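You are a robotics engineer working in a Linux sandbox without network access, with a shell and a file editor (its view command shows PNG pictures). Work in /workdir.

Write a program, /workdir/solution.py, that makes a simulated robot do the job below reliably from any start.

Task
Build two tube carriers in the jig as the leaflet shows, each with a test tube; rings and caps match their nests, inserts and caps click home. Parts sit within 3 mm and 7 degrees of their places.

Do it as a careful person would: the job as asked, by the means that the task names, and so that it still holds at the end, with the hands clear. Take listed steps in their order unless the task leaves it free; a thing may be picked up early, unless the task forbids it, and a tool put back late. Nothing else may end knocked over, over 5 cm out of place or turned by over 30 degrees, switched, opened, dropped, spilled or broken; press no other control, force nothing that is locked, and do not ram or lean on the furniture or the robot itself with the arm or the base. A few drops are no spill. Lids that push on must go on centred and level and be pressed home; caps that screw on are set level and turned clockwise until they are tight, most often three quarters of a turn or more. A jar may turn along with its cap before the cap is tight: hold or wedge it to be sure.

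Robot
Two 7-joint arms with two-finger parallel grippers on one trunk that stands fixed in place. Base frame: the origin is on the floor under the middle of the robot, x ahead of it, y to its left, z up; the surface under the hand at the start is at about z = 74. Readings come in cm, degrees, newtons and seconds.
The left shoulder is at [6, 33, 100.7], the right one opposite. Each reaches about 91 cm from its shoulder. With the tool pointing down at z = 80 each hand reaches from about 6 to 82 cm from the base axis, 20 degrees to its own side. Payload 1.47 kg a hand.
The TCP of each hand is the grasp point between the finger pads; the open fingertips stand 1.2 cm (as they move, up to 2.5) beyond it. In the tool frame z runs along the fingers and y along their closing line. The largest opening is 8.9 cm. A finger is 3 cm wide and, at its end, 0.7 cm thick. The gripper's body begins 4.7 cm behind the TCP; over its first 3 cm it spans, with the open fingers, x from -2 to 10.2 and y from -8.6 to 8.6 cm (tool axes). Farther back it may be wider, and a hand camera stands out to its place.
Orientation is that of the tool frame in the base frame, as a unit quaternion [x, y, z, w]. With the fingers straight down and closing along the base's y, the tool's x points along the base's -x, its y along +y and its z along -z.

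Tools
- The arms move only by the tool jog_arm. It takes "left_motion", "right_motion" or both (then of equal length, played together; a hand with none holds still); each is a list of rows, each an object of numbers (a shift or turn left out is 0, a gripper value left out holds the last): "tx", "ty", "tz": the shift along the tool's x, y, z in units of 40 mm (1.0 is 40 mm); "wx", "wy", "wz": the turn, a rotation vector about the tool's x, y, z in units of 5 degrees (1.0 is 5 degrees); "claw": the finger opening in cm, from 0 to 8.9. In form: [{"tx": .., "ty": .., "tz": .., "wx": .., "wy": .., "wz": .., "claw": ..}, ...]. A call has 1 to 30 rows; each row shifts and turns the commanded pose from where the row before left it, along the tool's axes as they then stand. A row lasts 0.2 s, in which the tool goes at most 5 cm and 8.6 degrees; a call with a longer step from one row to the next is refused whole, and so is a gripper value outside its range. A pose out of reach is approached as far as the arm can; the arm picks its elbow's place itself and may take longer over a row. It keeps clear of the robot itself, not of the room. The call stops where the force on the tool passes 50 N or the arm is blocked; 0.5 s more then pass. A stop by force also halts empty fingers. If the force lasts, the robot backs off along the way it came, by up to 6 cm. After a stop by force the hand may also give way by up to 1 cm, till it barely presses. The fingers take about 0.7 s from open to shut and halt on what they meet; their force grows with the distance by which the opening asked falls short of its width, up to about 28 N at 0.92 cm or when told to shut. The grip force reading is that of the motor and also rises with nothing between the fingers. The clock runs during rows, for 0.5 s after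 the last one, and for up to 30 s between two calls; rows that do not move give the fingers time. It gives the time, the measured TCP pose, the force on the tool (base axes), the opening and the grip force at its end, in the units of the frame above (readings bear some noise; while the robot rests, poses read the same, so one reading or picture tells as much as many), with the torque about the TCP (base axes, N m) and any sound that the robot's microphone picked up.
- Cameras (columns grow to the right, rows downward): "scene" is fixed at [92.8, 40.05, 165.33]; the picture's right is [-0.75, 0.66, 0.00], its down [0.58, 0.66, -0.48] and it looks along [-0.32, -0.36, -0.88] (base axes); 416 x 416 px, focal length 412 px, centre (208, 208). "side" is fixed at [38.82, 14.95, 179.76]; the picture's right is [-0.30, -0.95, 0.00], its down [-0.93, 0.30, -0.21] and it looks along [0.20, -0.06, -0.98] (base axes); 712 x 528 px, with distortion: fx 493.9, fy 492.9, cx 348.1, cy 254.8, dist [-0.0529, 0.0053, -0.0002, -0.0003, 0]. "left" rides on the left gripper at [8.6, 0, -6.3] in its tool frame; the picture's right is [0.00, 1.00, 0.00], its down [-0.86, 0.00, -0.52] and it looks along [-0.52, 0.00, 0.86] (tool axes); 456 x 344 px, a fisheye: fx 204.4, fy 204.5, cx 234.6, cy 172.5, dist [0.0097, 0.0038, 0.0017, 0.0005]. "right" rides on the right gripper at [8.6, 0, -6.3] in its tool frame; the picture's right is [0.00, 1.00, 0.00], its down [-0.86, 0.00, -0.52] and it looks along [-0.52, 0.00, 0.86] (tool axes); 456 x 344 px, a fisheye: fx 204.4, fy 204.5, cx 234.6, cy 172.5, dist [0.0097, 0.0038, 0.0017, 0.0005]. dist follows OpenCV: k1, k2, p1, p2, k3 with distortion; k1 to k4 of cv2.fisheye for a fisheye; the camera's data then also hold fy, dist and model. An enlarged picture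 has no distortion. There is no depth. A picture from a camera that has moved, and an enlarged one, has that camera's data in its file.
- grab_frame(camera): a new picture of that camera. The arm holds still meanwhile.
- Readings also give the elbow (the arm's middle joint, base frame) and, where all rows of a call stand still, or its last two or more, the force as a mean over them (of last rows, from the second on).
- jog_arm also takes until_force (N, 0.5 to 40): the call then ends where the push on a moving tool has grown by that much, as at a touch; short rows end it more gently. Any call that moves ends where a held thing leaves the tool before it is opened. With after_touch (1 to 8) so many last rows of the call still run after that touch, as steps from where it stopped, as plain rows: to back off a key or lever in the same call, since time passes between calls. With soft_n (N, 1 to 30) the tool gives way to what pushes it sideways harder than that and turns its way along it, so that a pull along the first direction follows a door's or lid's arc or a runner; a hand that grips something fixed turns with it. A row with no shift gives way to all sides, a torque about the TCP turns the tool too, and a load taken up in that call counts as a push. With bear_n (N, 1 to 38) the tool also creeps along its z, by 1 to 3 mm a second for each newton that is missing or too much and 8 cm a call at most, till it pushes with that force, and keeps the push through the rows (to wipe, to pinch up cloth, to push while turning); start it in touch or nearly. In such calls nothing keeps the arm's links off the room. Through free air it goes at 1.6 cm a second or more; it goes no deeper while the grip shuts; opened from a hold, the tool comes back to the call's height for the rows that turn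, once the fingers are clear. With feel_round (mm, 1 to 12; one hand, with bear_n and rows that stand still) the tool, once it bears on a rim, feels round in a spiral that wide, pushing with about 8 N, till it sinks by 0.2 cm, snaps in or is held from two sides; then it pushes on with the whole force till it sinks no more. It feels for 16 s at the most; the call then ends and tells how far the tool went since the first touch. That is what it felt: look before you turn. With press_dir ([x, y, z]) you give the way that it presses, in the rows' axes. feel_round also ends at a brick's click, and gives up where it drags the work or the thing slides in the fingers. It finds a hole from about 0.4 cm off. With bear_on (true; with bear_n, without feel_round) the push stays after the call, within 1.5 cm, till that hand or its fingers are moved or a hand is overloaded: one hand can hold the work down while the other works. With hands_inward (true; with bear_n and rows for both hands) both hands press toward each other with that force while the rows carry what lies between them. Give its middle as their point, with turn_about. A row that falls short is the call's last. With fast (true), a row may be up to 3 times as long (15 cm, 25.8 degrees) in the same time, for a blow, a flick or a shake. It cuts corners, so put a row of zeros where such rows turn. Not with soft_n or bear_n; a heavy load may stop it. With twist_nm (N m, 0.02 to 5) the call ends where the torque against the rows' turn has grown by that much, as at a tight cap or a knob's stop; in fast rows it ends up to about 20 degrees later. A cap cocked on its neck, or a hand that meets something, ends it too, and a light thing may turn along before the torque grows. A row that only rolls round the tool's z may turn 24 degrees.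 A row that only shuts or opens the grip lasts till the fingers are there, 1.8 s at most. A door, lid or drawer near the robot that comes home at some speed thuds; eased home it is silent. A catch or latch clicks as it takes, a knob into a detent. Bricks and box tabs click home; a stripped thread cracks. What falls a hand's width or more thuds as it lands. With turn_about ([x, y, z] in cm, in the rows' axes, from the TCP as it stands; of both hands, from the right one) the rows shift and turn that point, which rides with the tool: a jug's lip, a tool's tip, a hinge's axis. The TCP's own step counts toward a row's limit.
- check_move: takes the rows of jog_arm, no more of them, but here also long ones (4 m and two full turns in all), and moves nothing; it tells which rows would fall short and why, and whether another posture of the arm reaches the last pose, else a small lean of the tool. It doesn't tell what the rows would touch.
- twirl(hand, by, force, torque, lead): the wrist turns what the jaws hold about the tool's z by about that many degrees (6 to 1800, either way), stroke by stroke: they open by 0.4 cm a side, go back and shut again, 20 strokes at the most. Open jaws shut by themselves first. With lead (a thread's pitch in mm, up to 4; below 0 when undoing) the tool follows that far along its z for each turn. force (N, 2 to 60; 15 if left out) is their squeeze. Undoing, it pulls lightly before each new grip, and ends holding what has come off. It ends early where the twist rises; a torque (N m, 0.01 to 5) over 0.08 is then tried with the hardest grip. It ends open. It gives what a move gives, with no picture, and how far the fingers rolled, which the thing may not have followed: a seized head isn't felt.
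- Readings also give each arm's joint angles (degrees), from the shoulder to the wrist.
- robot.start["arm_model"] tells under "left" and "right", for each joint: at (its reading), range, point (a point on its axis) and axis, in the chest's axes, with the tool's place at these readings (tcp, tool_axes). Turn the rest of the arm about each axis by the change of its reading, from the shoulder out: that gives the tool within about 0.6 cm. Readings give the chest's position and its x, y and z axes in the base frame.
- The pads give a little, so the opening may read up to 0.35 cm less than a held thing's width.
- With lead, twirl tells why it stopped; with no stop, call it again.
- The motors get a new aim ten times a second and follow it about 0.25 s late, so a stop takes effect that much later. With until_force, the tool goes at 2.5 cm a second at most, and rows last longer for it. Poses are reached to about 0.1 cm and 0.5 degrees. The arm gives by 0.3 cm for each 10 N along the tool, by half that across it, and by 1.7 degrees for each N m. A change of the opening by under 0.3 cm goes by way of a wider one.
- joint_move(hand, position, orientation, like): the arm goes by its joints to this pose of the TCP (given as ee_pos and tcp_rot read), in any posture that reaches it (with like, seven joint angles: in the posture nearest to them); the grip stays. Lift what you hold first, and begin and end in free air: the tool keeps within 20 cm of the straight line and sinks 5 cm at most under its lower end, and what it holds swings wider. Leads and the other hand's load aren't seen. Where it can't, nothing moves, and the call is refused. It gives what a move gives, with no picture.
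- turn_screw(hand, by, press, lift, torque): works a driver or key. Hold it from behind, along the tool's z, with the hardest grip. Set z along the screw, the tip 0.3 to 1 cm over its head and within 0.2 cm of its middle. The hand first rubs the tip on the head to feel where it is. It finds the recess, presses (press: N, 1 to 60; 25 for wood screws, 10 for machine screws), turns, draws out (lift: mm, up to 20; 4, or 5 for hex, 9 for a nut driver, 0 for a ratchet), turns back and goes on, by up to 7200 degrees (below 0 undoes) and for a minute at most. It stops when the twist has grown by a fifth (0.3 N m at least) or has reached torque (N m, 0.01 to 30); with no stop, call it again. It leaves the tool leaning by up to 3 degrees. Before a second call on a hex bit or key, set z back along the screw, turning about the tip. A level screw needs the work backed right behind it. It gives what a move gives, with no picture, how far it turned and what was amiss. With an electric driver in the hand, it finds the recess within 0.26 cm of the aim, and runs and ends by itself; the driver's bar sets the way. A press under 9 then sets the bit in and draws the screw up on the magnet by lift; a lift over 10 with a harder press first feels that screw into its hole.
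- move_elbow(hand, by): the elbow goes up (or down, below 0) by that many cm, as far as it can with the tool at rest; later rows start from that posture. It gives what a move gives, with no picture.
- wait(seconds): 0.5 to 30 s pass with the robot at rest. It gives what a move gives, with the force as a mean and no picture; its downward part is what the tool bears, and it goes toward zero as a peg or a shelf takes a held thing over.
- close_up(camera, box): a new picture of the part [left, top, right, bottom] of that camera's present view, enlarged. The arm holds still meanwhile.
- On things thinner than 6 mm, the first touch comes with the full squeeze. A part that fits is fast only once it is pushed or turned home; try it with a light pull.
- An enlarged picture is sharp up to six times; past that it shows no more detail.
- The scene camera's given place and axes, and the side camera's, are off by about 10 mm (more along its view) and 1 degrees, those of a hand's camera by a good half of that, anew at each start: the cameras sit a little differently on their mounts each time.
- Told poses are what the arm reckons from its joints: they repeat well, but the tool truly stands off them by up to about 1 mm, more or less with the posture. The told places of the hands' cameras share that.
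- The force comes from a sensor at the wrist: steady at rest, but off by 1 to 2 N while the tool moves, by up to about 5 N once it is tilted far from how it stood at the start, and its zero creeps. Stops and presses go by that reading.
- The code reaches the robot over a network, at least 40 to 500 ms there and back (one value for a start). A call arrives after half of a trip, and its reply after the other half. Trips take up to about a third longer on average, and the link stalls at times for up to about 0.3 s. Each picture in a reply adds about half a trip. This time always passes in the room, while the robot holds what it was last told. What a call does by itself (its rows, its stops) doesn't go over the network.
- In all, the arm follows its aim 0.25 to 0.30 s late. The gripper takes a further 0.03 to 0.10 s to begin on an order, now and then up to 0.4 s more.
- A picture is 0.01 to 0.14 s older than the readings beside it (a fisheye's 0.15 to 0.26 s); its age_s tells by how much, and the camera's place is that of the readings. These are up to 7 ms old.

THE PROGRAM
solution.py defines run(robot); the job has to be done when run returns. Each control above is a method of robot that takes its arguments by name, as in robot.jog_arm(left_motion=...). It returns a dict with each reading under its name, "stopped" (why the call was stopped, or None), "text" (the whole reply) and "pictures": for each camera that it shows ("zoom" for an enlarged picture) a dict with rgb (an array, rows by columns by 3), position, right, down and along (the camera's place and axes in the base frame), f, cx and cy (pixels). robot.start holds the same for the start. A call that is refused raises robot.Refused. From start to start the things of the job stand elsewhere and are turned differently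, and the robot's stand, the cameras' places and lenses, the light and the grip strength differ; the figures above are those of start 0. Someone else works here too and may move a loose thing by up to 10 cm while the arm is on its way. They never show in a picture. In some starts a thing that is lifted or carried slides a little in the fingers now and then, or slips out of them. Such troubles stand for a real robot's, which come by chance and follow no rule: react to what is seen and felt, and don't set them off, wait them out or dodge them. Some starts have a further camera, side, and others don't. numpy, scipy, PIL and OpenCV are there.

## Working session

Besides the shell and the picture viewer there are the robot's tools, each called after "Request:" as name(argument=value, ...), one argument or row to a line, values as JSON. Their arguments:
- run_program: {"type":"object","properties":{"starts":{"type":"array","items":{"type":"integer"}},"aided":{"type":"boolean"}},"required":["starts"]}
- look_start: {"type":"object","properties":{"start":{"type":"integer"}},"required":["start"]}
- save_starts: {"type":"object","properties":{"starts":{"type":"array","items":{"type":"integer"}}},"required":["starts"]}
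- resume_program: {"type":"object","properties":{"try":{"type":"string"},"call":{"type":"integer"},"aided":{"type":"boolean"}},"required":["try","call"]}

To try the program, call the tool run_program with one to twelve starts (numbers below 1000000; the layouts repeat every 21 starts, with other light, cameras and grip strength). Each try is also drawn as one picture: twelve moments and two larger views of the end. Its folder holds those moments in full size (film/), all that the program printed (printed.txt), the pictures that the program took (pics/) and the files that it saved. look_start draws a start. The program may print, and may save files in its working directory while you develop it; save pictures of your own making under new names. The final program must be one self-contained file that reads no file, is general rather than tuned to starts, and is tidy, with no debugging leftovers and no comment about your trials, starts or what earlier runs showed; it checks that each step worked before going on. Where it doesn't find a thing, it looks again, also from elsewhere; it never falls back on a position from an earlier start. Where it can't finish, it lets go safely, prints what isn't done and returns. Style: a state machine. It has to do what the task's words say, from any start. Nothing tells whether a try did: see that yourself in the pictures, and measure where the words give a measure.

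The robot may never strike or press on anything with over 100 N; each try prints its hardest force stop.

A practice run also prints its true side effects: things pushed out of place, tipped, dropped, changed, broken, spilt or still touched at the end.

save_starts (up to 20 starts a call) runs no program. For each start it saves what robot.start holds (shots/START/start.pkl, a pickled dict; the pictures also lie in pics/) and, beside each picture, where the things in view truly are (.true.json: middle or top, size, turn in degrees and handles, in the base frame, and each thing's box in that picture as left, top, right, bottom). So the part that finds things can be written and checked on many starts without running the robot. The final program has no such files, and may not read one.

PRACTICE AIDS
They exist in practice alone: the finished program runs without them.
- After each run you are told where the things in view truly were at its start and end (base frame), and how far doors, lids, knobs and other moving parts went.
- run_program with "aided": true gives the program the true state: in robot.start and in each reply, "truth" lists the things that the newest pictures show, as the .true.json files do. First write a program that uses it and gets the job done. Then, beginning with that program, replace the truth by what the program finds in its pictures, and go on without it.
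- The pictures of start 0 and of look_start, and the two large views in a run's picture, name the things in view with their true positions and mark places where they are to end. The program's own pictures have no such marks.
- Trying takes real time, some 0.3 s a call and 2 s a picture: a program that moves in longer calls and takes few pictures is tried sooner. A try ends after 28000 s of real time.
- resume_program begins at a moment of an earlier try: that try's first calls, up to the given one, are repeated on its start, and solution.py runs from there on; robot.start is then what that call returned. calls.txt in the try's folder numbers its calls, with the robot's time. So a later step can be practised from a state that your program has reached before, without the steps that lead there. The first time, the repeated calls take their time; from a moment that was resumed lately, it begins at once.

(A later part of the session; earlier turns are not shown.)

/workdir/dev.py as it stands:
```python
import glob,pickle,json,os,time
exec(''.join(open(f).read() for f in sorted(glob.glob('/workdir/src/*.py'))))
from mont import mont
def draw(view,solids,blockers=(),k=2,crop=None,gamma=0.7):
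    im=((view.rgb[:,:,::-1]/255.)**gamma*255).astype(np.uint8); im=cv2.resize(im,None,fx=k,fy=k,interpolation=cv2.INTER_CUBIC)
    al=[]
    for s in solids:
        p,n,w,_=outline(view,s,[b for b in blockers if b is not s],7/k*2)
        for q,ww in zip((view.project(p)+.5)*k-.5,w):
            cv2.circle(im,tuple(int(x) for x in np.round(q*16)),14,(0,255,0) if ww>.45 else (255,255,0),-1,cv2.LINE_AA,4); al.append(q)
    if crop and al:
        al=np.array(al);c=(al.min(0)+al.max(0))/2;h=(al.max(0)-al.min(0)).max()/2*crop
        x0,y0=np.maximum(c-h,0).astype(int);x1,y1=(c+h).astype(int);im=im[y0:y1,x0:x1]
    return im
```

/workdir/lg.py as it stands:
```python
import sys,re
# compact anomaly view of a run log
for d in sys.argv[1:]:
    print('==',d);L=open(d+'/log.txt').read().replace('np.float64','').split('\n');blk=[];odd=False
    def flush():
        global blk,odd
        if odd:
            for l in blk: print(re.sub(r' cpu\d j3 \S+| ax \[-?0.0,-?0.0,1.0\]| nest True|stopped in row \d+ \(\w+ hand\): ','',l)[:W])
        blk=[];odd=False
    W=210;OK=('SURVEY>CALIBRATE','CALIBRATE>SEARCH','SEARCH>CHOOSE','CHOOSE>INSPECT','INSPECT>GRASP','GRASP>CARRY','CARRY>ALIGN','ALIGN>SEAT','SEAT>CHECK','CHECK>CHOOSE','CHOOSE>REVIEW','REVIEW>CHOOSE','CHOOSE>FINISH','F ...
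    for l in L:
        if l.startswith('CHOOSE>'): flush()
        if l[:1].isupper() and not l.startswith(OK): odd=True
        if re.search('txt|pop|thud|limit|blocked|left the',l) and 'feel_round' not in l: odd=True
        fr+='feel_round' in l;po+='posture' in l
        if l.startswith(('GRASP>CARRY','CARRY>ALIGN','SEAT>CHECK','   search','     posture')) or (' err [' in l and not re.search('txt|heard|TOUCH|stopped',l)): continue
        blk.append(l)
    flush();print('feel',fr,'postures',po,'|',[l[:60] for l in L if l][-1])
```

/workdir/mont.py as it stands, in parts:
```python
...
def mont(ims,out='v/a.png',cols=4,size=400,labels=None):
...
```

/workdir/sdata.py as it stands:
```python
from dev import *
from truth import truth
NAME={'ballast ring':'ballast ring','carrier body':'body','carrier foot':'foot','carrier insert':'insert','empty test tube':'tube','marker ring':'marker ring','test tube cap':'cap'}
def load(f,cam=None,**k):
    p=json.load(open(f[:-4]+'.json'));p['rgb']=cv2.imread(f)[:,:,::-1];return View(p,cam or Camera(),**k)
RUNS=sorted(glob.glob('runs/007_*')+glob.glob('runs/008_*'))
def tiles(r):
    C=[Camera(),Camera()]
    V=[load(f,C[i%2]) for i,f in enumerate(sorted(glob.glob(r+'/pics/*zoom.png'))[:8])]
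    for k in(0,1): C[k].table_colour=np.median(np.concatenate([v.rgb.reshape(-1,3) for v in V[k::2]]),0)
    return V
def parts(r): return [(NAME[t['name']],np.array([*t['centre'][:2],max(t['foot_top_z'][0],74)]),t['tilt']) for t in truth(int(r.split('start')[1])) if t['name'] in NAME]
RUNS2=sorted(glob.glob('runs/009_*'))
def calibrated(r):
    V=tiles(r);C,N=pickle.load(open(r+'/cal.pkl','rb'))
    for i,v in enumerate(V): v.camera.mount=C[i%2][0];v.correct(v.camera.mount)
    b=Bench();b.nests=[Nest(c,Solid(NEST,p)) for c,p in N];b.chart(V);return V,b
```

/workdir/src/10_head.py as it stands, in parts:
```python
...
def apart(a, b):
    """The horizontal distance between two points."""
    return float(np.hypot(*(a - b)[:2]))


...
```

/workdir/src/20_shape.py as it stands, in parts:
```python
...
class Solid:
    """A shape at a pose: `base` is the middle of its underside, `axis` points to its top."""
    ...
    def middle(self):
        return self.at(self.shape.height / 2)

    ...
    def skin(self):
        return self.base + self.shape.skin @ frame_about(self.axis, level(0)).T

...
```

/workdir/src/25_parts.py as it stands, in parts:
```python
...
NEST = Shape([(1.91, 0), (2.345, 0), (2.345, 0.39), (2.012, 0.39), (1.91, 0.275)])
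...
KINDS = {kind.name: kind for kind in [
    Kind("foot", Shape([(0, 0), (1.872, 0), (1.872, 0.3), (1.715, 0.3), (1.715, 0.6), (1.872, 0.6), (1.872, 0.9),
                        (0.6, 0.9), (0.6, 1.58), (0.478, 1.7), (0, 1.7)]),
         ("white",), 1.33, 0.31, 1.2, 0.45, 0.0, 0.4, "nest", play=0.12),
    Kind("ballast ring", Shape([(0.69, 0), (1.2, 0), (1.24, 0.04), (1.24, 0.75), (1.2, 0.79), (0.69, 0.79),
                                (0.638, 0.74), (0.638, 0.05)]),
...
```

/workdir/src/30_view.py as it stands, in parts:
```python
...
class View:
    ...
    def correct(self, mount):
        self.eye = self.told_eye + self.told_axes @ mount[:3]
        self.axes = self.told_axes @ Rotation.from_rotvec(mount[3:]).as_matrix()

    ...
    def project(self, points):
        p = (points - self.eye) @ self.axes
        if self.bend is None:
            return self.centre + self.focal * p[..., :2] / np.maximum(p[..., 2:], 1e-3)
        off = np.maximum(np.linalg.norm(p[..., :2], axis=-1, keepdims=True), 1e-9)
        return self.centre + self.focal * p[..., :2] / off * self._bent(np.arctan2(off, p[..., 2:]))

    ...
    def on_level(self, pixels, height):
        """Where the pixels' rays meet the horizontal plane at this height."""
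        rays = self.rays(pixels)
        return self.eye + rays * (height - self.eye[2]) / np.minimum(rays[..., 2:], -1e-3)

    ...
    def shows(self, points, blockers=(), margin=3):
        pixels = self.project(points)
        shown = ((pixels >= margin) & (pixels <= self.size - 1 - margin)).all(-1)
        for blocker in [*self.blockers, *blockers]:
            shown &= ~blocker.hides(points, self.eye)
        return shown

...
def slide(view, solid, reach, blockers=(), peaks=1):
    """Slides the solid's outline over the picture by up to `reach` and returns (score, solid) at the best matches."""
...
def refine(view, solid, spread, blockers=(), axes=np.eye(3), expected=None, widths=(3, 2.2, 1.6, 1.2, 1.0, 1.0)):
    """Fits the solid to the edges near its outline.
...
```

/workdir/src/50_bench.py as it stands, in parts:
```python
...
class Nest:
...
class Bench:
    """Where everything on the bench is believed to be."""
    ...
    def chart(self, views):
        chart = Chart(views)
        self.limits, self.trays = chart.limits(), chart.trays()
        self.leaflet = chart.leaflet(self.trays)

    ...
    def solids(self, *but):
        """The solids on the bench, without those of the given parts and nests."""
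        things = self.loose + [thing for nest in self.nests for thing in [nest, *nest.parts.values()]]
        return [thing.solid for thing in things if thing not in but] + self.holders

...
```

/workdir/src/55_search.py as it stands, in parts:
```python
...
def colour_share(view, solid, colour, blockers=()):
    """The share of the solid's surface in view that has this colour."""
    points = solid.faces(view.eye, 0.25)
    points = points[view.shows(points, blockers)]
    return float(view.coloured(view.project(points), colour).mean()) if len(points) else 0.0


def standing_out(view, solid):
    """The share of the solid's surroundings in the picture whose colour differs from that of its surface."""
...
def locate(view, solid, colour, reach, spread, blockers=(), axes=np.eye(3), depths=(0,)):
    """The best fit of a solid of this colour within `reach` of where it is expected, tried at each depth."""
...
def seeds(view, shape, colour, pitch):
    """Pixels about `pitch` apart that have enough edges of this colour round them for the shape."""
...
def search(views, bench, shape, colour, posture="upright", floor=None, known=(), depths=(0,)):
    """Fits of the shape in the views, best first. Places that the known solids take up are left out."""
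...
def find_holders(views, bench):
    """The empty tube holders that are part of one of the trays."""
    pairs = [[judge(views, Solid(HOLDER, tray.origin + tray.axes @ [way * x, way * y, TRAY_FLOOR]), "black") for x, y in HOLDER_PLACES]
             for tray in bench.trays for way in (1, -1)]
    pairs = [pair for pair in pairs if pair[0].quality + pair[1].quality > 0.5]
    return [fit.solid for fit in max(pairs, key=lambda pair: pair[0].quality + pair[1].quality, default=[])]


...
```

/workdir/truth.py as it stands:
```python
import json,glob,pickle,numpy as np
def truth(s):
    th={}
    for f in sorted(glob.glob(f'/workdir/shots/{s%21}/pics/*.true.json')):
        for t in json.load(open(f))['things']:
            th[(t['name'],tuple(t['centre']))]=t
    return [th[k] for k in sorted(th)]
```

Request:
run_program(
  starts=[13,6,15,0,1,2,4,5],
)

```text
start 13: the program ran to its end; ended at 576 s after 258 calls; force stops 0; side effects: none; picture: runs/015_start13/film.png
truly, at the start (base frame, cm): carrier jig middle [57.5, -8.0, 75.0], turned -90.0 degrees; carrier foot middle [42.6, 21.3, 74.9], turned 61.0 degrees; ballast ring middle [56.7, 14.2, 74.8], turned -90.0 degrees; carrier body middle [36.3, 17.7, 75.8], turned 7.0 degrees; marker ring middle [51.7, -33.0, 74.9], turned -76.0 degrees; empty test tube middle [40.1, -25.9, 77.8], turned -167.0 degrees; carrier foot middle [54.3, 22.8, 75.3], turned -24.0 degrees; ballast ring middle [53.3, 28.8, 74.4], turned -7.0 degrees; carrier body middle [40.0, -1.8, 75.8], turned 59.0 degrees; marker ring middle [44.6, -25.7, 74.5], turned 171.0 degrees; empty test tube middle [56.7, -40.0, 78.2], turned 41.0 degrees; carrier insert middle [42.9, -18.9, 75.8], turned 108.0 degrees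; test tube cap middle [60.0, -37.2, 75.2], turned 3.0 degrees; carrier insert middle [43.3, -41.3, 75.8], turned -175.0 degrees; test tube cap middle [48.8, -7.8, 74.8], turned -158.0 degrees; ring and tube tray middle [57.5, -30.5, 75.4], turned -90.0 degrees
truly, at the end (base frame, cm): carrier jig middle [57.5, -8.0, 75.0], turned -90.0 degrees; carrier foot middle [57.7, -4.0, 76.5], turned 44.0 degrees; ballast ring middle [57.8, -12.0, 77.0], turned -63.0 degrees; carrier body middle [57.8, -12.0, 78.4], turned -7.0 degrees; marker ring middle [57.7, -4.0, 77.1], turned -36.0 degrees; empty test tube middle [57.9, -3.9, 81.5], turned -142.0 degrees; carrier foot middle [57.8, -12.0, 76.5], turned -81.0 degrees; ballast ring middle [57.7, -4.0, 77.0], turned 40.0 degrees; carrier body middle [57.7, -4.0, 78.4], turned 69.0 degrees; marker ring middle [57.8, -12.1, 77.1], turned -168.0 degrees; empty test tube middle [57.7, -12.0, 81.5], turned 70.0 degrees; carrier insert middle [57.7, -4.0, 79.2], turned 128.0 degrees; test tube cap middle [58.1, -3.7, 85.0], turned 46.0 degrees; carrier insert middle [57.8, -12.0, 79.2], turned -140.0 degrees; test tube cap middle [57.7, -12.0, 85.0], turned -147.0 degrees; ring and tube tray middle [57.5, -30.5, 75.4], turned -90.0 degrees
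Both carriers are built.

start 6: the program ran to its end; ended at 749 s after 277 calls; force stops 0; side effects: none; picture: runs/015_start6/film.png
truly, at the start (base frame, cm): carrier jig middle [59.4, -2.5, 75.0], turned -101.0 degrees; carrier foot middle [50.7, 20.1, 75.3], turned -105.0 degrees; ballast ring middle [68.2, -3.4, 74.4], turned 12.0 degrees; carrier body middle [44.9, 49.1, 75.8], turned -1.0 degrees; marker ring middle [48.7, 1.6, 74.5], turned 105.0 degrees; empty test tube middle [62.8, -20.6, 78.2], turned -83.0 degrees; carrier foot middle [52.5, 33.7, 74.9], turned -37.0 degrees; ballast ring middle [52.5, 26.4, 74.8], turned 135.0 degrees; carrier body middle [76.4, 31.1, 75.8], turned -167.0 degrees; marker ring middle [36.5, -23.0, 74.5], turned 147.0 degrees; empty test tube middle [71.7, -32.8, 77.8], turned -3.0 degrees; carrier insert middle [59.8, -31.0, 76.2], turned -61.0 degrees; test tube cap middle [50.3, -10.9, 74.8], turned -29.0 degrees; carrier insert middle [52.3, -17.9, 76.2], turned 60.0 degrees; test tube cap middle [49.2, -33.6, 75.2], turned -164.0 degrees; ring and tube tray middle [57.5, -25.5, 75.4], turned -90.0 degrees
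truly, at the end (base frame, cm): carrier jig middle [59.3, -2.5, 75.0], turned -101.0 degrees; carrier foot middle [58.8, -6.5, 76.5], turned -136.0 degrees; ballast ring middle [60.3, 1.5, 77.0], turned 89.0 degrees; carrier body middle [60.3, 1.5, 78.4], turned -74.0 degrees; marker ring middle [60.3, 1.5, 77.1], turned 99.0 degrees; empty test tube middle [62.8, -20.6, 78.2], turned -83.0 degrees; carrier foot middle [60.3, 1.5, 76.5], turned -67.0 degrees; ballast ring middle [58.7, -6.5, 77.0], turned -173.0 degrees; carrier body middle [58.8, -6.5, 78.4], turned 157.0 degrees; marker ring middle [58.7, -6.5, 77.1], turned 155.0 degrees; empty test tube middle [60.2, 1.4, 81.5], turned 6.0 degrees; carrier insert middle [58.8, -6.5, 79.2], turned -7.0 degrees; test tube cap middle [50.3, -10.9, 74.8], turned -29.0 degrees; carrier insert middle [60.3, 1.5, 79.2], turned 77.0 degrees; test tube cap middle [49.2, -33.6, 75.2], turned -164.0 degrees; ring and tube tray middle [57.5, -25.5, 75.4], turned -90.0 degrees
Stopped, since a part was not found. Not done: tube in the blue nest, cap in the yellow nest, cap in the blue nest.

start 15: the program ran to its end; ended at 1001 s after 358 calls; force stops 0; side effects: none; picture: runs/015_start15/film.png
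truly, at the start (base frame, cm): carrier jig middle [52.3, -6.1, 75.0], turned -177.0 degrees; carrier foot middle [54.7, 33.6, 74.9], turned 52.0 degrees; ballast ring middle [34.2, 7.3, 74.4], turned 22.0 degrees; carrier body middle [50.6, 12.7, 76.2], turned -113.0 degrees; marker ring middle [41.7, -40.1, 74.5], turned -151.0 degrees; empty test tube middle [48.9, -18.1, 78.2], turned 41.0 degrees; carrier foot middle [59.1, 26.1, 75.3], turned 104.0 degrees; ballast ring middle [46.5, 27.3, 74.4], turned 161.0 degrees; carrier body middle [55.5, 19.2, 76.2], turned -26.0 degrees; marker ring middle [57.4, -39.4, 74.5], turned -66.0 degrees; empty test tube middle [57.4, -29.6, 78.2], turned 76.0 degrees; carrier insert middle [41.0, -22.5, 75.8], turned -178.0 degrees; test tube cap middle [63.2, -12.2, 74.8], turned 0.0 degrees; carrier insert middle [54.7, -18.7, 76.2], turned 145.0 degrees; test tube cap middle [68.4, -20.5, 74.8], turned 62.0 degrees; carrier parts tray middle [57.5, 19.5, 74.5], turned -90.0 degrees
truly, at the end (base frame, cm): carrier jig middle [52.3, -6.1, 75.0], turned -177.0 degrees; carrier foot middle [56.3, -6.1, 76.5], turned 54.0 degrees; ballast ring middle [56.3, -6.1, 77.0], turned 26.0 degrees; carrier body middle [48.3, -6.6, 78.4], turned -132.0 degrees; marker ring middle [56.2, -6.2, 77.1], turned -113.0 degrees; empty test tube middle [56.3, -6.1, 81.5], turned 54.0 degrees; carrier foot middle [48.3, -6.5, 76.5], turned 58.0 degrees; ballast ring middle [48.3, -6.6, 77.0], turned 116.0 degrees; carrier body middle [56.2, -6.1, 78.4], turned -50.0 degrees; marker ring middle [48.2, -6.6, 77.1], turned 53.0 degrees; empty test tube middle [57.4, -29.6, 78.2], turned 76.0 degrees; carrier insert middle [48.3, -6.5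, 79.2], turned -163.0 degrees; test tube cap middle [63.2, -12.2, 74.8], turned 0.0 degrees; carrier insert middle [56.3, -6.1, 79.2], turned 154.0 degrees; test tube cap middle [68.4, -20.5, 74.8], turned 62.0 degrees; ring and tube tray middle [57.5, -25.5, 75.4], turned -90.0 degrees
Stopped, since a part was not found. Not done: tube in the blue nest, cap in the yellow nest, cap in the blue nest.

start 0: the program ran to its end; ended at 844 s after 304 calls; force stops 0; side effects: none; picture: runs/015_start0/film.png
truly, at the start (base frame, cm): carrier jig middle [67.5, 2.0, 75.0], turned -90.0 degrees; carrier foot middle [62.3, 32.7, 75.3], turned -180.0 degrees; ballast ring middle [89.6, 29.2, 74.4], turned -130.0 degrees; carrier body middle [76.3, -1.2, 75.8], turned -107.0 degrees; marker ring middle [47.2, -22.2, 74.5], turned 130.0 degrees; empty test tube middle [67.2, -15.4, 78.2], turned 46.0 degrees; carrier foot middle [73.9, 25.1, 75.3], turned 32.0 degrees; ballast ring middle [78.1, 38.0, 74.4], turned 129.0 degrees; carrier body middle [50.2, 6.9, 75.8], turned -86.0 degrees; marker ring middle [47.4, 14.5, 74.5], turned 24.0 degrees; empty test tube middle [77.8, -26.0, 77.8], turned -105.0 degrees; carrier insert middle [65.2, -37.0, 75.8], turned -108.0 degrees; test tube cap middle [62.8, -21.1, 75.2], turned 91.0 degrees; carrier insert middle [56.8, -27.1, 75.8], turned -130.0 degrees; test tube cap middle [72.7, -8.7, 74.8], turned 156.0 degrees; ring and tube tray middle [67.5, -20.5, 75.4], turned -90.0 degrees
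truly, at the end (base frame, cm): carrier jig middle [67.5, 2.1, 75.0], turned -90.0 degrees; carrier foot middle [67.7, -1.9, 76.5], turned 60.0 degrees; ballast ring middle [67.8, -2.0, 77.0], turned -158.0 degrees; carrier body middle [67.7, -1.9, 78.4], turned -120.0 degrees; marker ring middle [67.7, 6.0, 77.1], turned 160.0 degrees; empty test tube middle [67.9, -1.9, 81.5], turned 55.0 degrees; carrier foot middle [67.7, 6.0, 76.5], turned 7.0 degrees; ballast ring middle [67.7, 6.1, 77.0], turned 71.0 degrees; carrier body middle [67.6, 6.0, 78.4], turned -79.0 degrees; marker ring middle [67.8, -2.0, 77.1], turned 18.0 degrees; empty test tube middle [67.7, 5.9, 81.5], turned -79.0 degrees; carrier insert middle [67.7, 6.0, 79.2], turned -74.0 degrees; test tube cap middle [67.7, 5.9, 85.0], turned 121.0 degrees; carrier insert middle [67.7, -1.9, 79.2], turned -111.0 degrees; test tube cap middle [67.9, -1.9, 85.0], turned 22.0 degrees; carrier parts tray middle [67.5, 24.5, 74.5], turned -90.0 degrees
Both carriers are built.

start 1: the program ran to its end; ended at 489 s after 228 calls; force stops 0; side effects: none; picture: runs/015_start1/film.png
truly, at the start (base frame, cm): carrier jig middle [50.2, 11.4, 75.0], turned 2.0 degrees; carrier foot middle [59.6, 28.6, 75.3], turned -156.0 degrees; ballast ring middle [43.0, 2.7, 74.4], turned -160.0 degrees; carrier body middle [69.9, 54.7, 75.8], turned 69.0 degrees; marker ring middle [64.2, -21.8, 74.9], turned 11.0 degrees; empty test tube middle [65.7, -2.9, 77.8], turned 176.0 degrees; carrier foot middle [68.3, 32.9, 75.3], turned 165.0 degrees; ballast ring middle [87.0, 38.5, 74.4], turned 143.0 degrees; carrier body middle [66.1, 47.7, 75.8], turned -19.0 degrees; marker ring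 middle [71.0, -36.4, 74.5], turned 35.0 degrees; empty test tube middle [72.3, 0.7, 77.8], turned 8.0 degrees; carrier insert middle [57.0, -18.5, 76.2], turned -171.0 degrees; test tube cap middle [43.8, -2.9, 74.8], turned 18.0 degrees; carrier insert middle [81.0, -23.2, 75.8], turned -164.0 degrees; test tube cap middle [51.7, -31.5, 74.8], turned 169.0 degrees; carrier parts tray middle [62.5, 29.5, 74.5], turned -90.0 degrees
truly, at the end (base frame, cm): carrier jig middle [50.2, 11.4, 75.0], turned 2.0 degrees; carrier foot middle [46.2, 11.5, 76.5], turned -174.0 degrees; ballast ring middle [46.3, 11.5, 77.0], turned -176.0 degrees; carrier body middle [46.2, 11.5, 78.4], turned 22.0 degrees; marker ring middle [46.3, 11.4, 77.1], turned 59.0 degrees; empty test tube middle [46.1, 11.5, 81.5], turned 178.0 degrees; carrier foot middle [54.2, 11.7, 76.5], turned 140.0 degrees; ballast ring middle [54.3, 11.7, 77.0], turned 123.0 degrees; carrier body middle [54.3, 11.7, 78.4], turned -57.0 degrees; marker ring middle [54.3, 11.7, 77.1], turned 80.0 degrees; empty test tube middle [54.2, 11.7, 81.5], turned 10.0 degrees; carrier insert middle [46.2, 11.5, 79.2], turned -90.0 degrees; test tube cap middle [46.1, 11.5, 85.0], turned 39.0 degrees; carrier insert middle [54.2, 11.7, 79.2], turned -129.0 degrees; test tube cap middle [54.2, 11.7, 85.0], turned -151.0 degrees; carrier parts tray middle [62.5, 29.5, 74.5], turned -90.0 degrees
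Both carriers are built.

start 2: the program ran to its end; ended at 526 s after 232 calls; force stops 0; side effects: none; picture: runs/015_start2/film.png
truly, at the start (base frame, cm): carrier jig middle [61.7, -3.4, 75.0], turned 120.0 degrees; carrier foot middle [58.4, 41.0, 74.9], turned 49.0 degrees; ballast ring middle [61.3, 16.5, 74.8], turned 78.0 degrees; carrier body middle [33.3, 15.4, 75.8], turned -125.0 degrees; marker ring middle [53.0, -23.2, 74.9], turned -1.0 degrees; empty test tube middle [47.4, -15.6, 77.8], turned -154.0 degrees; carrier foot middle [56.2, 27.6, 75.3], turned 3.0 degrees; ballast ring middle [51.6, 12.4, 74.8], turned 121.0 degrees; carrier body middle [39.9, 33.0, 75.8], turned -110.0 degrees; marker ring middle [42.1, 7.1, 74.5], turned -158.0 degrees; empty test tube middle [70.8, -38.8, 77.8], turned 37.0 degrees; carrier insert middle [52.7, -17.6, 76.2], turned -64.0 degrees; test tube cap middle [43.8, -34.5, 74.8], turned 168.0 degrees; carrier insert middle [64.7, -28.8, 76.2], turned 153.0 degrees; test tube cap middle [73.3, -34.6, 74.8], turned 38.0 degrees; ring and tube tray middle [57.5, -25.5, 75.4], turned -90.0 degrees
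truly, at the end (base frame, cm): carrier jig middle [61.7, -3.4, 75.0], turned 120.0 degrees; carrier foot middle [63.6, -6.9, 76.5], turned 3.0 degrees; ballast ring middle [63.6, -6.9, 77.0], turned 59.0 degrees; carrier body middle [63.6, -6.9, 78.4], turned -127.0 degrees; marker ring middle [63.6, -6.9, 77.1], turned 60.0 degrees; empty test tube middle [59.5, 0.0, 81.5], turned -138.0 degrees; carrier foot middle [59.5, 0.0, 76.5], turned 55.0 degrees; ballast ring middle [59.5, 0.1, 77.0], turned 96.0 degrees; carrier body middle [59.5, 0.0, 78.4], turned -143.0 degrees; marker ring middle [59.5, 0.1, 77.1], turned -155.0 degrees; empty test tube middle [63.7, -6.9, 81.5], turned 65.0 degrees; carrier insert middle [63.6, -6.9, 79.2], turned -52.0 degrees; test tube cap middle [63.7, -6.9, 85.0], turned -166.0 degrees; carrier insert middle [59.5, 0.0, 79.2], turned 149.0 degrees; test tube cap middle [59.5, 0.0, 85.0], turned 71.0 degrees; ring and tube tray middle [57.5, -25.5, 75.4], turned -90.0 degrees
Both carriers are built.

start 4: the program ran to its end; ended at 562 s after 233 calls; force stops 0; side effects: none; picture: runs/015_start4/film.png
truly, at the start (base frame, cm): carrier jig middle [57.5, -3.0, 75.0], turned -90.0 degrees; carrier foot middle [37.8, 5.9, 74.9], turned -4.0 degrees; ballast ring middle [54.0, 12.5, 74.8], turned -127.0 degrees; carrier body middle [60.4, 13.5, 76.2], turned 24.0 degrees; marker ring middle [56.7, -43.6, 74.5], turned -17.0 degrees; empty test tube middle [48.9, -30.1, 78.2], turned 10.0 degrees; carrier foot middle [52.4, 19.9, 75.3], turned -164.0 degrees; ballast ring middle [38.5, -2.9, 74.4], turned 177.0 degrees; carrier body middle [49.8, 36.6, 75.8], turned 173.0 degrees; marker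 ring middle [65.5, -2.8, 74.5], turned -90.0 degrees; empty test tube middle [66.1, -7.2, 77.8], turned 170.0 degrees; carrier insert middle [50.6, -37.0, 75.8], turned 143.0 degrees; test tube cap middle [65.1, -37.4, 74.8], turned -41.0 degrees; carrier insert middle [52.7, -30.2, 76.2], turned -134.0 degrees; test tube cap middle [81.9, -30.2, 74.8], turned 172.0 degrees; ring and tube tray middle [57.5, -25.5, 75.4], turned -90.0 degrees
truly, at the end (base frame, cm): carrier jig middle [57.5, -3.0, 75.0], turned -90.0 degrees; carrier foot middle [57.7, 1.0, 76.5], turned -20.0 degrees; ballast ring middle [57.7, -6.9, 77.0], turned 173.0 degrees; carrier body middle [57.7, -6.9, 78.4], turned -16.0 degrees; marker ring middle [57.7, 0.9, 77.1], turned 26.0 degrees; empty test tube middle [57.9, -6.9, 81.5], turned 31.0 degrees; carrier foot middle [57.7, -6.9, 76.5], turned 163.0 degrees; ballast ring middle [57.7, 0.9, 77.0], turned 175.0 degrees; carrier body middle [57.7, 0.9, 78.4], turned 144.0 degrees; marker ring middle [57.7, -6.8, 77.1], turned -31.0 degrees; empty test tube middle [57.7, 1.0, 81.5], turned -179.0 degrees; carrier insert middle [57.7, 1.0, 79.2], turned -159.0 degrees; test tube cap middle [57.7, 1.0, 85.0], turned 87.0 degrees; carrier insert middle [57.7, -6.9, 79.2], turned -81.0 degrees; test tube cap middle [58.2, -6.8, 85.0], turned -165.0 degrees; ring and tube tray middle [57.5, -25.5, 75.4], turned -90.0 degrees
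Both carriers are built.

start 5: the program ran to its end; ended at 730 s after 275 calls; force stops 0; side effects: none; picture: runs/015_start5/film.png
truly, at the start (base frame, cm): carrier jig middle [67.5, 2.0, 75.0], turned -90.0 degrees; carrier foot middle [76.4, 22.3, 75.3], turned 43.0 degrees; ballast ring middle [44.3, 15.6, 74.4], turned -94.0 degrees; carrier body middle [70.5, 42.7, 75.8], turned 61.0 degrees; marker ring middle [47.7, 6.0, 74.5], turned -107.0 degrees; empty test tube middle [50.3, -13.4, 77.8], turned -176.0 degrees; carrier foot middle [51.9, 38.3, 74.9], turned -120.0 degrees; ballast ring middle [54.3, 26.2, 74.4], turned 149.0 degrees; carrier body middle [48.0, -1.4, 75.8], turned 63.0 degrees; marker ring middle [64.5, -13.7, 74.9], turned -90.0 degrees; empty test tube middle [68.4, -18.4, 78.2], turned 45.0 degrees; carrier insert middle [78.4, 7.8, 75.8], turned 115.0 degrees; test tube cap middle [53.0, -28.0, 74.8], turned 46.0 degrees; carrier insert middle [75.5, -0.1, 75.8], turned -62.0 degrees; test tube cap middle [53.2, 10.5, 74.8], turned -113.0 degrees; ring and tube tray middle [67.5, -20.5, 75.4], turned -90.0 degrees
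truly, at the end (base frame, cm): carrier jig middle [67.5, 2.0, 75.0], turned -90.0 degrees; carrier foot middle [67.7, -2.0, 76.5], turned -9.0 degrees; ballast ring middle [67.7, -2.0, 77.0], turned -131.0 degrees; carrier body middle [67.7, -2.0, 78.4], turned 9.0 degrees; marker ring middle [67.8, 6.1, 77.1], turned -88.0 degrees; empty test tube middle [67.8, 6.0, 81.5], turned -153.0 degrees; carrier foot middle [67.7, 6.0, 76.5], turned -152.0 degrees; ballast ring middle [67.7, 6.1, 77.0], turned 138.0 degrees; carrier body middle [67.8, 6.1, 78.4], turned 79.0 degrees; marker ring middle [67.8, -2.0, 77.1], turned -151.0 degrees; empty test tube middle [67.8, -1.9, 81.5], turned 57.0 degrees; carrier insert middle [67.7, -2.0, 79.2], turned 105.0 degrees; test tube cap middle [67.8, 6.0, 85.0], turned 72.0 degrees; carrier insert middle [67.7, 6.0, 79.2], turned -59.0 degrees; test tube cap middle [67.8, -1.9, 85.0], turned -129.0 degrees; ring and tube tray middle [67.5, -20.5, 75.4], turned -90.0 degrees
Both carriers are built.
```

```bash
cd /workdir; python3 lg.py runs/015_start{13,0,1,2,4,5} | cut -c1-190 | head -120
```

```text
== runs/015_start13
SURVEY>CALIBRATE t14 cpu16 j3 25  
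CALIBRATE>SEARCH t86 cpu32 j3 38 [-0.3,-0.2,0.11][0.05,-0.04,0.08] [0.43,0.64,-1.39][-0.61,-0.47,0.12][57.8,-3.99,75.7] [57.77,-12.0,75.7] 
SEARCH>SURVEY t140 cpu91 j3 23 missing {('tube', 'white'): 1} holders 2 
SURVEY>SEARCH t165  
SEARCH>CHOOSE t165 cpu10 j3 2 missing {} holders 2 
CHOOSE>INSPECT t226 steel ballast ring yellow left cost 0.9 at [56.7,14.3,74.4] tw 0 tilt 0 op 1.5 put tw -0 tilt -0 
INSPECT>CHOOSE t237 o007 q0.78 v1.0 d[0.89,-1.15,0.02] a0.0 
CHOOSE>INSPECT t237 steel ballast ring yellow right cost 0.9 at [56.2,15.7,74.4] tw 0 tilt 0 op 1.5 put tw 0 tilt -0 
INSPECT>LOOK_ROUND t248 o008 q0.20 v1.0 d[-0.72,-0.41,-0.0] a0.0 
LOOK_ROUND>SEARCH t260  
SEARCH>CHOOSE t260 missing {} holders 2 
feel 0 postures 2 | FINISH>DONE t576 cpu0 j3 23  
== runs/015_start0
SURVEY>CALIBRATE t19 cpu13 j3 33  
CALIBRATE>SEARCH t94 cpu32 j3 33 [0.12,-0.07,0.47][-0.1,0.14,-0.15] [0.12,0.18,0.26][0.13,-0.34,0.04][67.72,6.11,75.7] [67.74,-1.9,75.7] 
SEARCH>SURVEY t147 cpu89 j3 20 missing {('tube', 'white'): 1} holders 2 
SURVEY>SEARCH t176  
SEARCH>CHOOSE t264 cpu109 j3 3 missing {('tube', 'white'): 1} holders 2 
CHOOSE>SURVEY t590  
SURVEY>SEARCH t614  
SEARCH>CHOOSE t698 cpu95 j3 0 missing {('tube', 'white'): 1} holders 2 
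CHOOSE>SURVEY t698  
SURVEY>SEARCH t724  
SEARCH>CHOOSE t742 cpu15 j3 11 missing {} holders 2 
CHOOSE>INSPECT t799 blue cap blue right cost 3.8 at [72.8,-8.5,74.0] tw 69 tilt 0 op 1.5 put tw -69 tilt -0 
INSPECT>GRASP t806 o040 q0.81 v1.0 d[0.1,-0.08,0.02] a0.0 
     {} rel [6.86,4.85,2.07] F [0.2,-0.8,0.7] w 1.63  {'txt': ['right hand out of reach, approached as far as the arm can: row 6 (row 6: the arm is stretched; short by 0.8 cm and 0.0 degrees
ALIGN>SEAT t821 o041 q0.85 v0.8 d[0.13,-0.05,-0.0] a0.1 | q0.75 v0.7 d[0.02,-0.16,0.01] a0.3 
     {'until_force': 7} rel [0.03,-0.2,0.05] F [1.0,1.4,1.4] w 1.63 TOUCH12 {'heard': 'snap'}
     {} rel [0.01,-0.06,-0.09] F [0.4,0.1,0.0] w 2.7  
CHECK>CHOOSE t831 o042 q0.89 v1.0 d[0.01,-0.09,0.01] a0.4 
feel 1 postures 6 | FINISH>DONE t844 cpu0 j3 -20  
== runs/015_start1
feel 2 postures 0 | FINISH>DONE t489 cpu0 j3 0  
== runs/015_start2
feel 2 postures 1 | FINISH>DONE t526 cpu0 j3 17  
== runs/015_start4
CHOOSE>INSPECT t241 white body yellow left cost 0.0 at [49.8,36.7,74.0] tw 0 tilt 0 op 1.5 put tw -0 tilt -0 
INSPECT>LOOK_ROUND t249 o013 q0.00 v0.0 d[0.0,0.0,0.0] a0.0 
LOOK_ROUND>SEARCH t255  
SEARCH>CHOOSE t255 missing {} holders 2 
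feel 3 postures 0 | FINISH>DONE t562 cpu0 j3 -2  
== runs/015_start5
SURVEY>CALIBRATE t17 cpu14 j3 14  
CALIBRATE>SEARCH t95 cpu31 j3 32 [0.43,-0.05,1.35][0.06,-0.54,-0.24] [-0.12,0.07,-0.13][-0.6,-0.45,-0.1][67.81,6.03,75.7] [67.79,-1.98,75.7] 
SEARCH>SURVEY t151 cpu81 j3 -14 missing {('tube', 'white'): 1} holders 2 
SURVEY>SEARCH t179  
SEARCH>CHOOSE t198 cpu15 j3 10 missing {} holders 2 
CHOOSE>INSPECT t299 steel ballast ring blue right cost 0.9 at [44.3,15.5,74.0] tw 0 tilt 0 op 1.5 put tw -0 tilt 0 
INSPECT>LOOK_ROUND t312 o010 q0.18 v1.0 d[-0.07,-0.17,-0.0] a0.0 
LOOK_ROUND>SEARCH t326  
SEARCH>CHOOSE t326 missing {} holders 2 
CHOOSE>INSPECT t392 white body blue left cost 0.7 at [70.6,42.5,74.0] tw 0 tilt 0 op 1.5 put tw 10 tilt 0 
INSPECT>GRASP t398 o017 q0.63 v1.0 d[0.01,0.02,0.04] a0.0 
ALIGN>CARRY t411 o018 q0.83 v0.9 d[-0.07,0.08,0.0] a0.4 | q0.45 v0.9 d[0.14,0.16,0.0] a0.0 
CARRY>SET_DOWN t415  
     {'until_force': 3} err [-26.31,-47.9,0.03] F [-0.4,-0.2,0.1] w 3.26 TOUCH11 
SET_DOWN>CHOOSE t422  
feel 1 postures 2 | FINISH>DONE t730 cpu0 j3 -7  
```

```bash
cd /workdir && cat >> sdata.py <<'E'
import re
def cams(r):
    l=[x for x in open(r+'/log.txt') if x.startswith('CALIBRATE>SEARCH')][0];a=[np.array(eval(x)) for x in re.findall(r'\[[^\]]*\]',l)]
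    V=tiles(r);C=[V[0].camera,V[1].camera]
    for k in(0,1): C[k].mount=np.r_[a[2*k],np.radians(a[2*k+1])]
    for v in V: v.correct(v.camera.mount)
    b=Bench();b.nests=[Nest(c,Solid(NEST,p)) for c,p in zip(('yellow','blue'),a[4:])];b.chart(V);b.holders=find_holders(V,b)
    return V,b
E
cat > t.py <<'E'
from sdata import *
ims=[];lab=[]
for s in (6,15,13,0,5):
    r=f'runs/015_start{s}';V,b=cams(r)
    for n,p,_ in parts(r):
        if n=='tube' and p[2]>74.2:
            so=Solid(KINDS['tube'].shape,p)
            for v in V:
                if v.shows(so.middle[None])[0]:
                    f=locate(v,so,'white',.5,[.3,.3,.02,0,0,0]);f0=refine(v,f.solid,[.3,.3,.02,0,0,0])
                    sc=slide(v,so,.9)
                    print(s,p,'q %.2f raw %.2f inview %.2f col %.2f stand %.2f slide %.2f'%(f.quality,f0.quality,f.in_view,colour_share(v,f.solid,'white'),standing_out(v,f.solid),sc[0][0] if sc else 0),'seed',[round(min([apart(v.on_level(q,so.middle[2]),p) for q in seeds(v,so.shape,'white',1.6)]+[99]),1)],round(apart(v.eye,p)))
                    px=v.project(so.skin());c=(px.min(0)+px.max(0))/2;im=cv2.getRectSubPix(((v.rgb[:,:,::-1]/255.)**.7*255).astype(np.uint8),(110,110),tuple(map(float,c)));ims.append(im);lab.append(f'{s} {f.quality:.2f}')
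mont(ims,cols=5,size=300,labels=lab)
E
python3 t.py
```

```text
6 [ 62.8 -20.6  74.4] q 0.77 raw 0.77 inview 0.79 col 1.00 stand 1.00 slide 0.60 seed [0.3] 26
6 [ 62.8 -20.6  74.4] q 0.71 raw 0.71 inview 1.00 col 1.00 stand 0.07 slide 0.43 seed [0.7] 9
15 [ 48.9 -18.1  74.4] q 0.74 raw 0.73 inview 1.00 col 1.00 stand 0.97 slide 0.59 seed [0.7] 11
15 [ 57.4 -29.6  74.4] q 0.79 raw 0.79 inview 0.89 col 1.00 stand 1.00 slide 0.68 seed [0.5] 25
15 [ 57.4 -29.6  74.4] q 0.85 raw 0.85 inview 1.00 col 1.00 stand 1.00 slide 0.70 seed [0.0] 16
15 [ 57.4 -29.6  74.4] q 0.47 raw 0.58 inview 1.00 col 0.57 stand 0.00 slide 0.50 seed [0.3] 12
15 [ 57.4 -29.6  74.4] q 0.73 raw 0.73 inview 1.00 col 0.79 stand 0.12 slide 0.51 seed [0.6] 23
13 [ 56.7 -40.   74.4] q 0.50 raw 0.50 inview 1.00 col 1.00 stand 0.52 slide 0.41 seed [0.7] 2
13 [ 56.7 -40.   74.4] q 0.71 raw 0.71 inview 1.00 col 0.81 stand 1.00 slide 0.52 seed [0.6] 19
0 [ 67.2 -15.4  74.4] q 0.55 raw 0.55 inview 1.00 col 0.85 stand 0.69 slide 0.39 seed [0.2] 9
5 [ 68.4 -18.4  74.4] q 0.63 raw 0.63 inview 1.00 col 1.00 stand 0.48 slide 0.40 seed [0.2] 11
```

View /workdir/v/a.png

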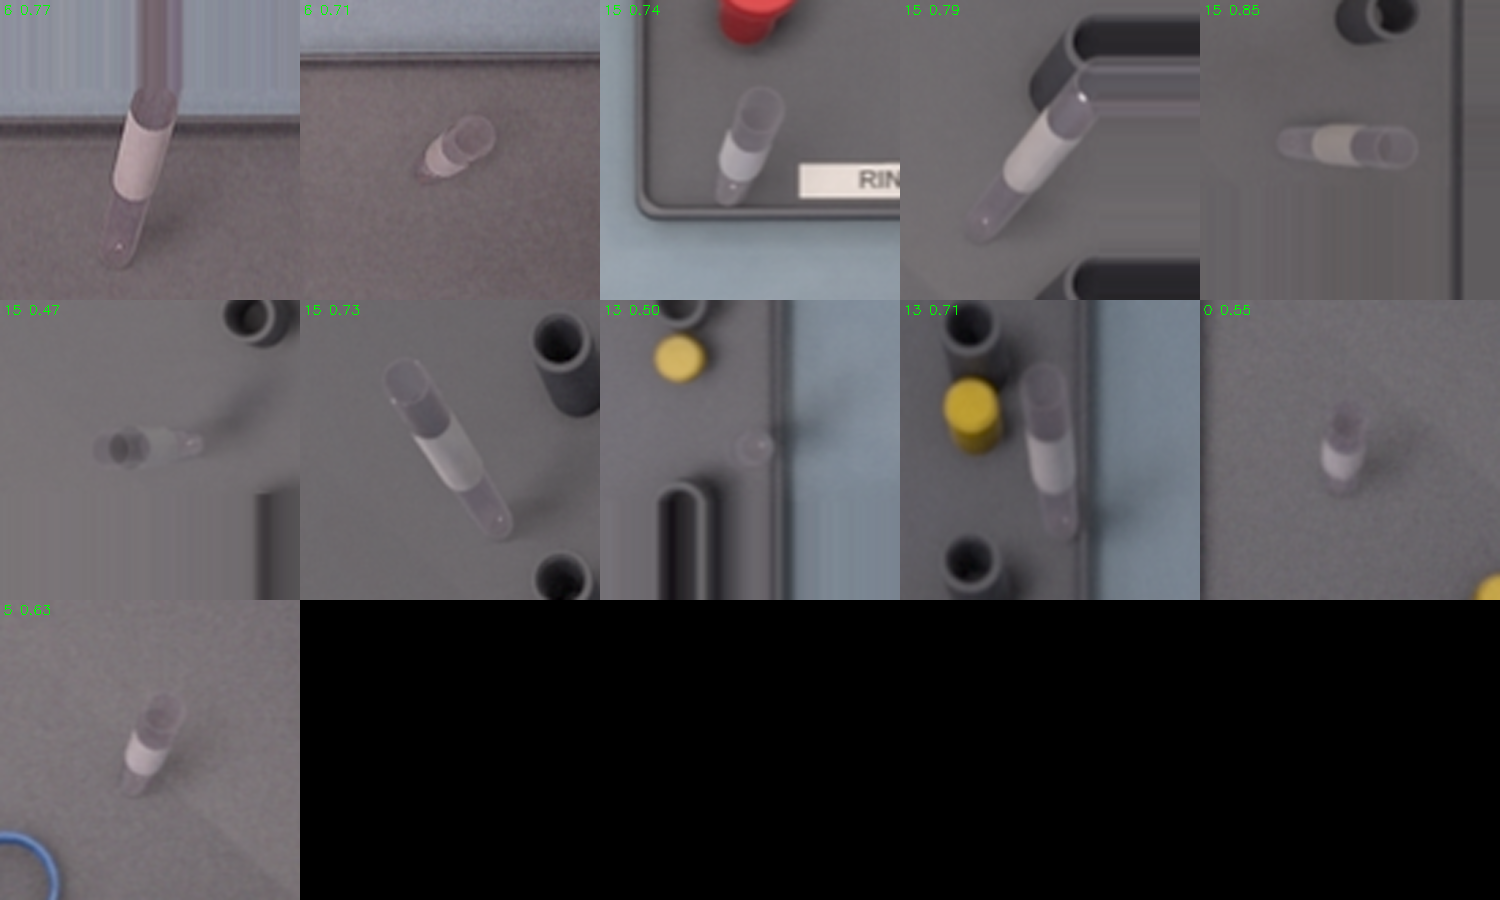

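```bash
cd /workdir && cat > t.py <<'E'
from sdata import *
ims=[];lab=[]
for s in (6,15,0,5):
    r=f'runs/015_start{s}';V,b=cams(r);sh=KINDS['tube'].shape
    known=[Solid(KINDS[n].shape,p) for n,p,_ in parts(r) if n!='tube']+b.solids()
    print(s,[p.tolist() for n,p,_ in parts(r) if n=='tube'],[(round(f.quality,2),f.solid.base[:2].round(1).tolist()) for f in search(V,b,sh,'white',known=known)[:6]])
    fs=sorted(glob.glob(r+'/pics/*zoom.png'))[16:19]
    for f in fs:
        j=json.load(open(f[:-4]+'.json'))
        if j['along'][2]<-.99: continue
        best=None
        for c in(V[0].camera,V[1].camera):
            v=load(f,c);R=search([v],b,sh,'white',known=known)
            print('   ',f[-12:],v.on_level(v.size/2,78).round(1),[(round(x.quality,2),x.solid.base[:2].round(1).tolist(),round(standing_out(v,x.solid),2)) for x in R[:2]])
        ims.append(((v.rgb[:,:,::-1]/255.)**.7*255).astype(np.uint8));lab.append(f'{s} {f[-12:-9]}')
mont(ims,cols=5,size=300,labels=lab)
E
python3 t.py
```

```text
6 [[62.8, -20.6, 74.4], [71.7, -32.8, 74.0]] [(0.73, [71.6, -32.8]), (0.43, [71.9, -32.9]), (0.41, [62.8, -20.5]), (0.38, [71.1, -32.0]), (0.37, [61.7, -20.1]), (0.37, [62.1, -4.8])]
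    043_zoom.png [ 62.7 -20.7  78. ] [(0.15, [62.3, -20.9], 0.0)]
    043_zoom.png [ 63.2 -20.6  78. ] [(0.21, [62.8, -20.7], 0.08)]
    046_zoom.png [ 71.  -32.3  78. ] [(0.4, [71.1, -32.9], 1.0)]
    046_zoom.png [ 71.5 -32.2  78. ] [(0.42, [71.6, -32.8], 1.0)]
    049_zoom.png [ 61.6 -20.3  78. ] [(0.09, [62.3, -20.8], 0.0)]
    049_zoom.png [ 62.  -20.2  78. ] [(0.26, [62.7, -20.6], 0.9)]
15 [[48.9, -18.1, 74.4], [57.4, -29.6, 74.4]] [(0.65, [49.0, -18.0]), (0.51, [57.5, -29.5]), (0.39, [52.1, -10.0]), (0.38, [45.4, 29.1]), (0.38, [49.0, -10.1]), (0.37, [48.3, -17.7])]
    044_zoom.png [56.  32.8 78. ] []
    044_zoom.png [55.7 32.7 78. ] []
    048_zoom.png [ 58.2 -29.7  78. ] [(0.16, [57.8, -29.6], 0.0), (0.1, [56.8, -28.8], 0.0)]
    048_zoom.png [ 58.  -29.8  78. ] [(0.26, [57.5, -29.7], 0.24)]
    051_zoom.png [52.5 -9.8 78. ] [(0.22, [53.3, -9.6], 0.77), (0.09, [49.9, -9.7], 0.47)]
    051_zoom.png [52.2 -9.9 78. ] [(0.23, [53.8, -9.6], 0.83), (0.11, [50.1, -10.0], 0.54)]
0 [[67.2, -15.4, 74.4], [77.8, -26.0, 74.0]] [(0.6, [78.0, -25.8]), (0.41, [67.3, -15.3]), (0.33, [63.8, 10.0]), (0.32, [59.3, 24.1]), (0.31, [59.3, 25.9]), (0.31, [59.2, -22.4])]
    044_zoom.png [ 67.8 -15.5  78. ] [(0.2, [67.3, -15.5], 0.29)]
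    044_zoom.png [ 67.8 -15.3  78. ] [(0.23, [67.2, -15.3], 0.17)]
    048_zoom.png [64.1  9.5 78. ] []
    048_zoom.png [64.2  9.8 78. ] []
    051_zoom.png [59.6 23.8 78. ] [(0.18, [60.5, 20.0], 0.97)]
    051_zoom.png [59.6 24.  78. ] [(0.19, [60.4, 20.3], 0.69)]
5 [[50.3, -13.4, 74.0], [68.4, -18.4, 74.4]] [(0.7, [50.5, -13.5]), (0.39, [68.6, -18.5]), (0.37, [61.9, 22.0]), (0.33, [61.9, 17.8]), (0.32, [59.4, -23.7]), (0.32, [59.4, -23.0])]
    043_zoom.png [ 69.3 -19.3  78. ] [(0.12, [68.5, -19.0], 0.22), (0.0, [65.7, -16.3], 0.34)]
    043_zoom.png [ 69.2 -18.7  78. ] [(0.28, [68.5, -18.4], 0.31)]
    047_zoom.png [62.2 21.6 78. ] [(0.11, [63.3, 18.4], 0.62)]
    047_zoom.png [62.4 22.3 78. ] [(0.19, [63.6, 18.7], 0.93)]
    050_zoom.png [47.  -3.5 78. ] []
    050_zoom.png [47.5 -3.1 78. ] []
```

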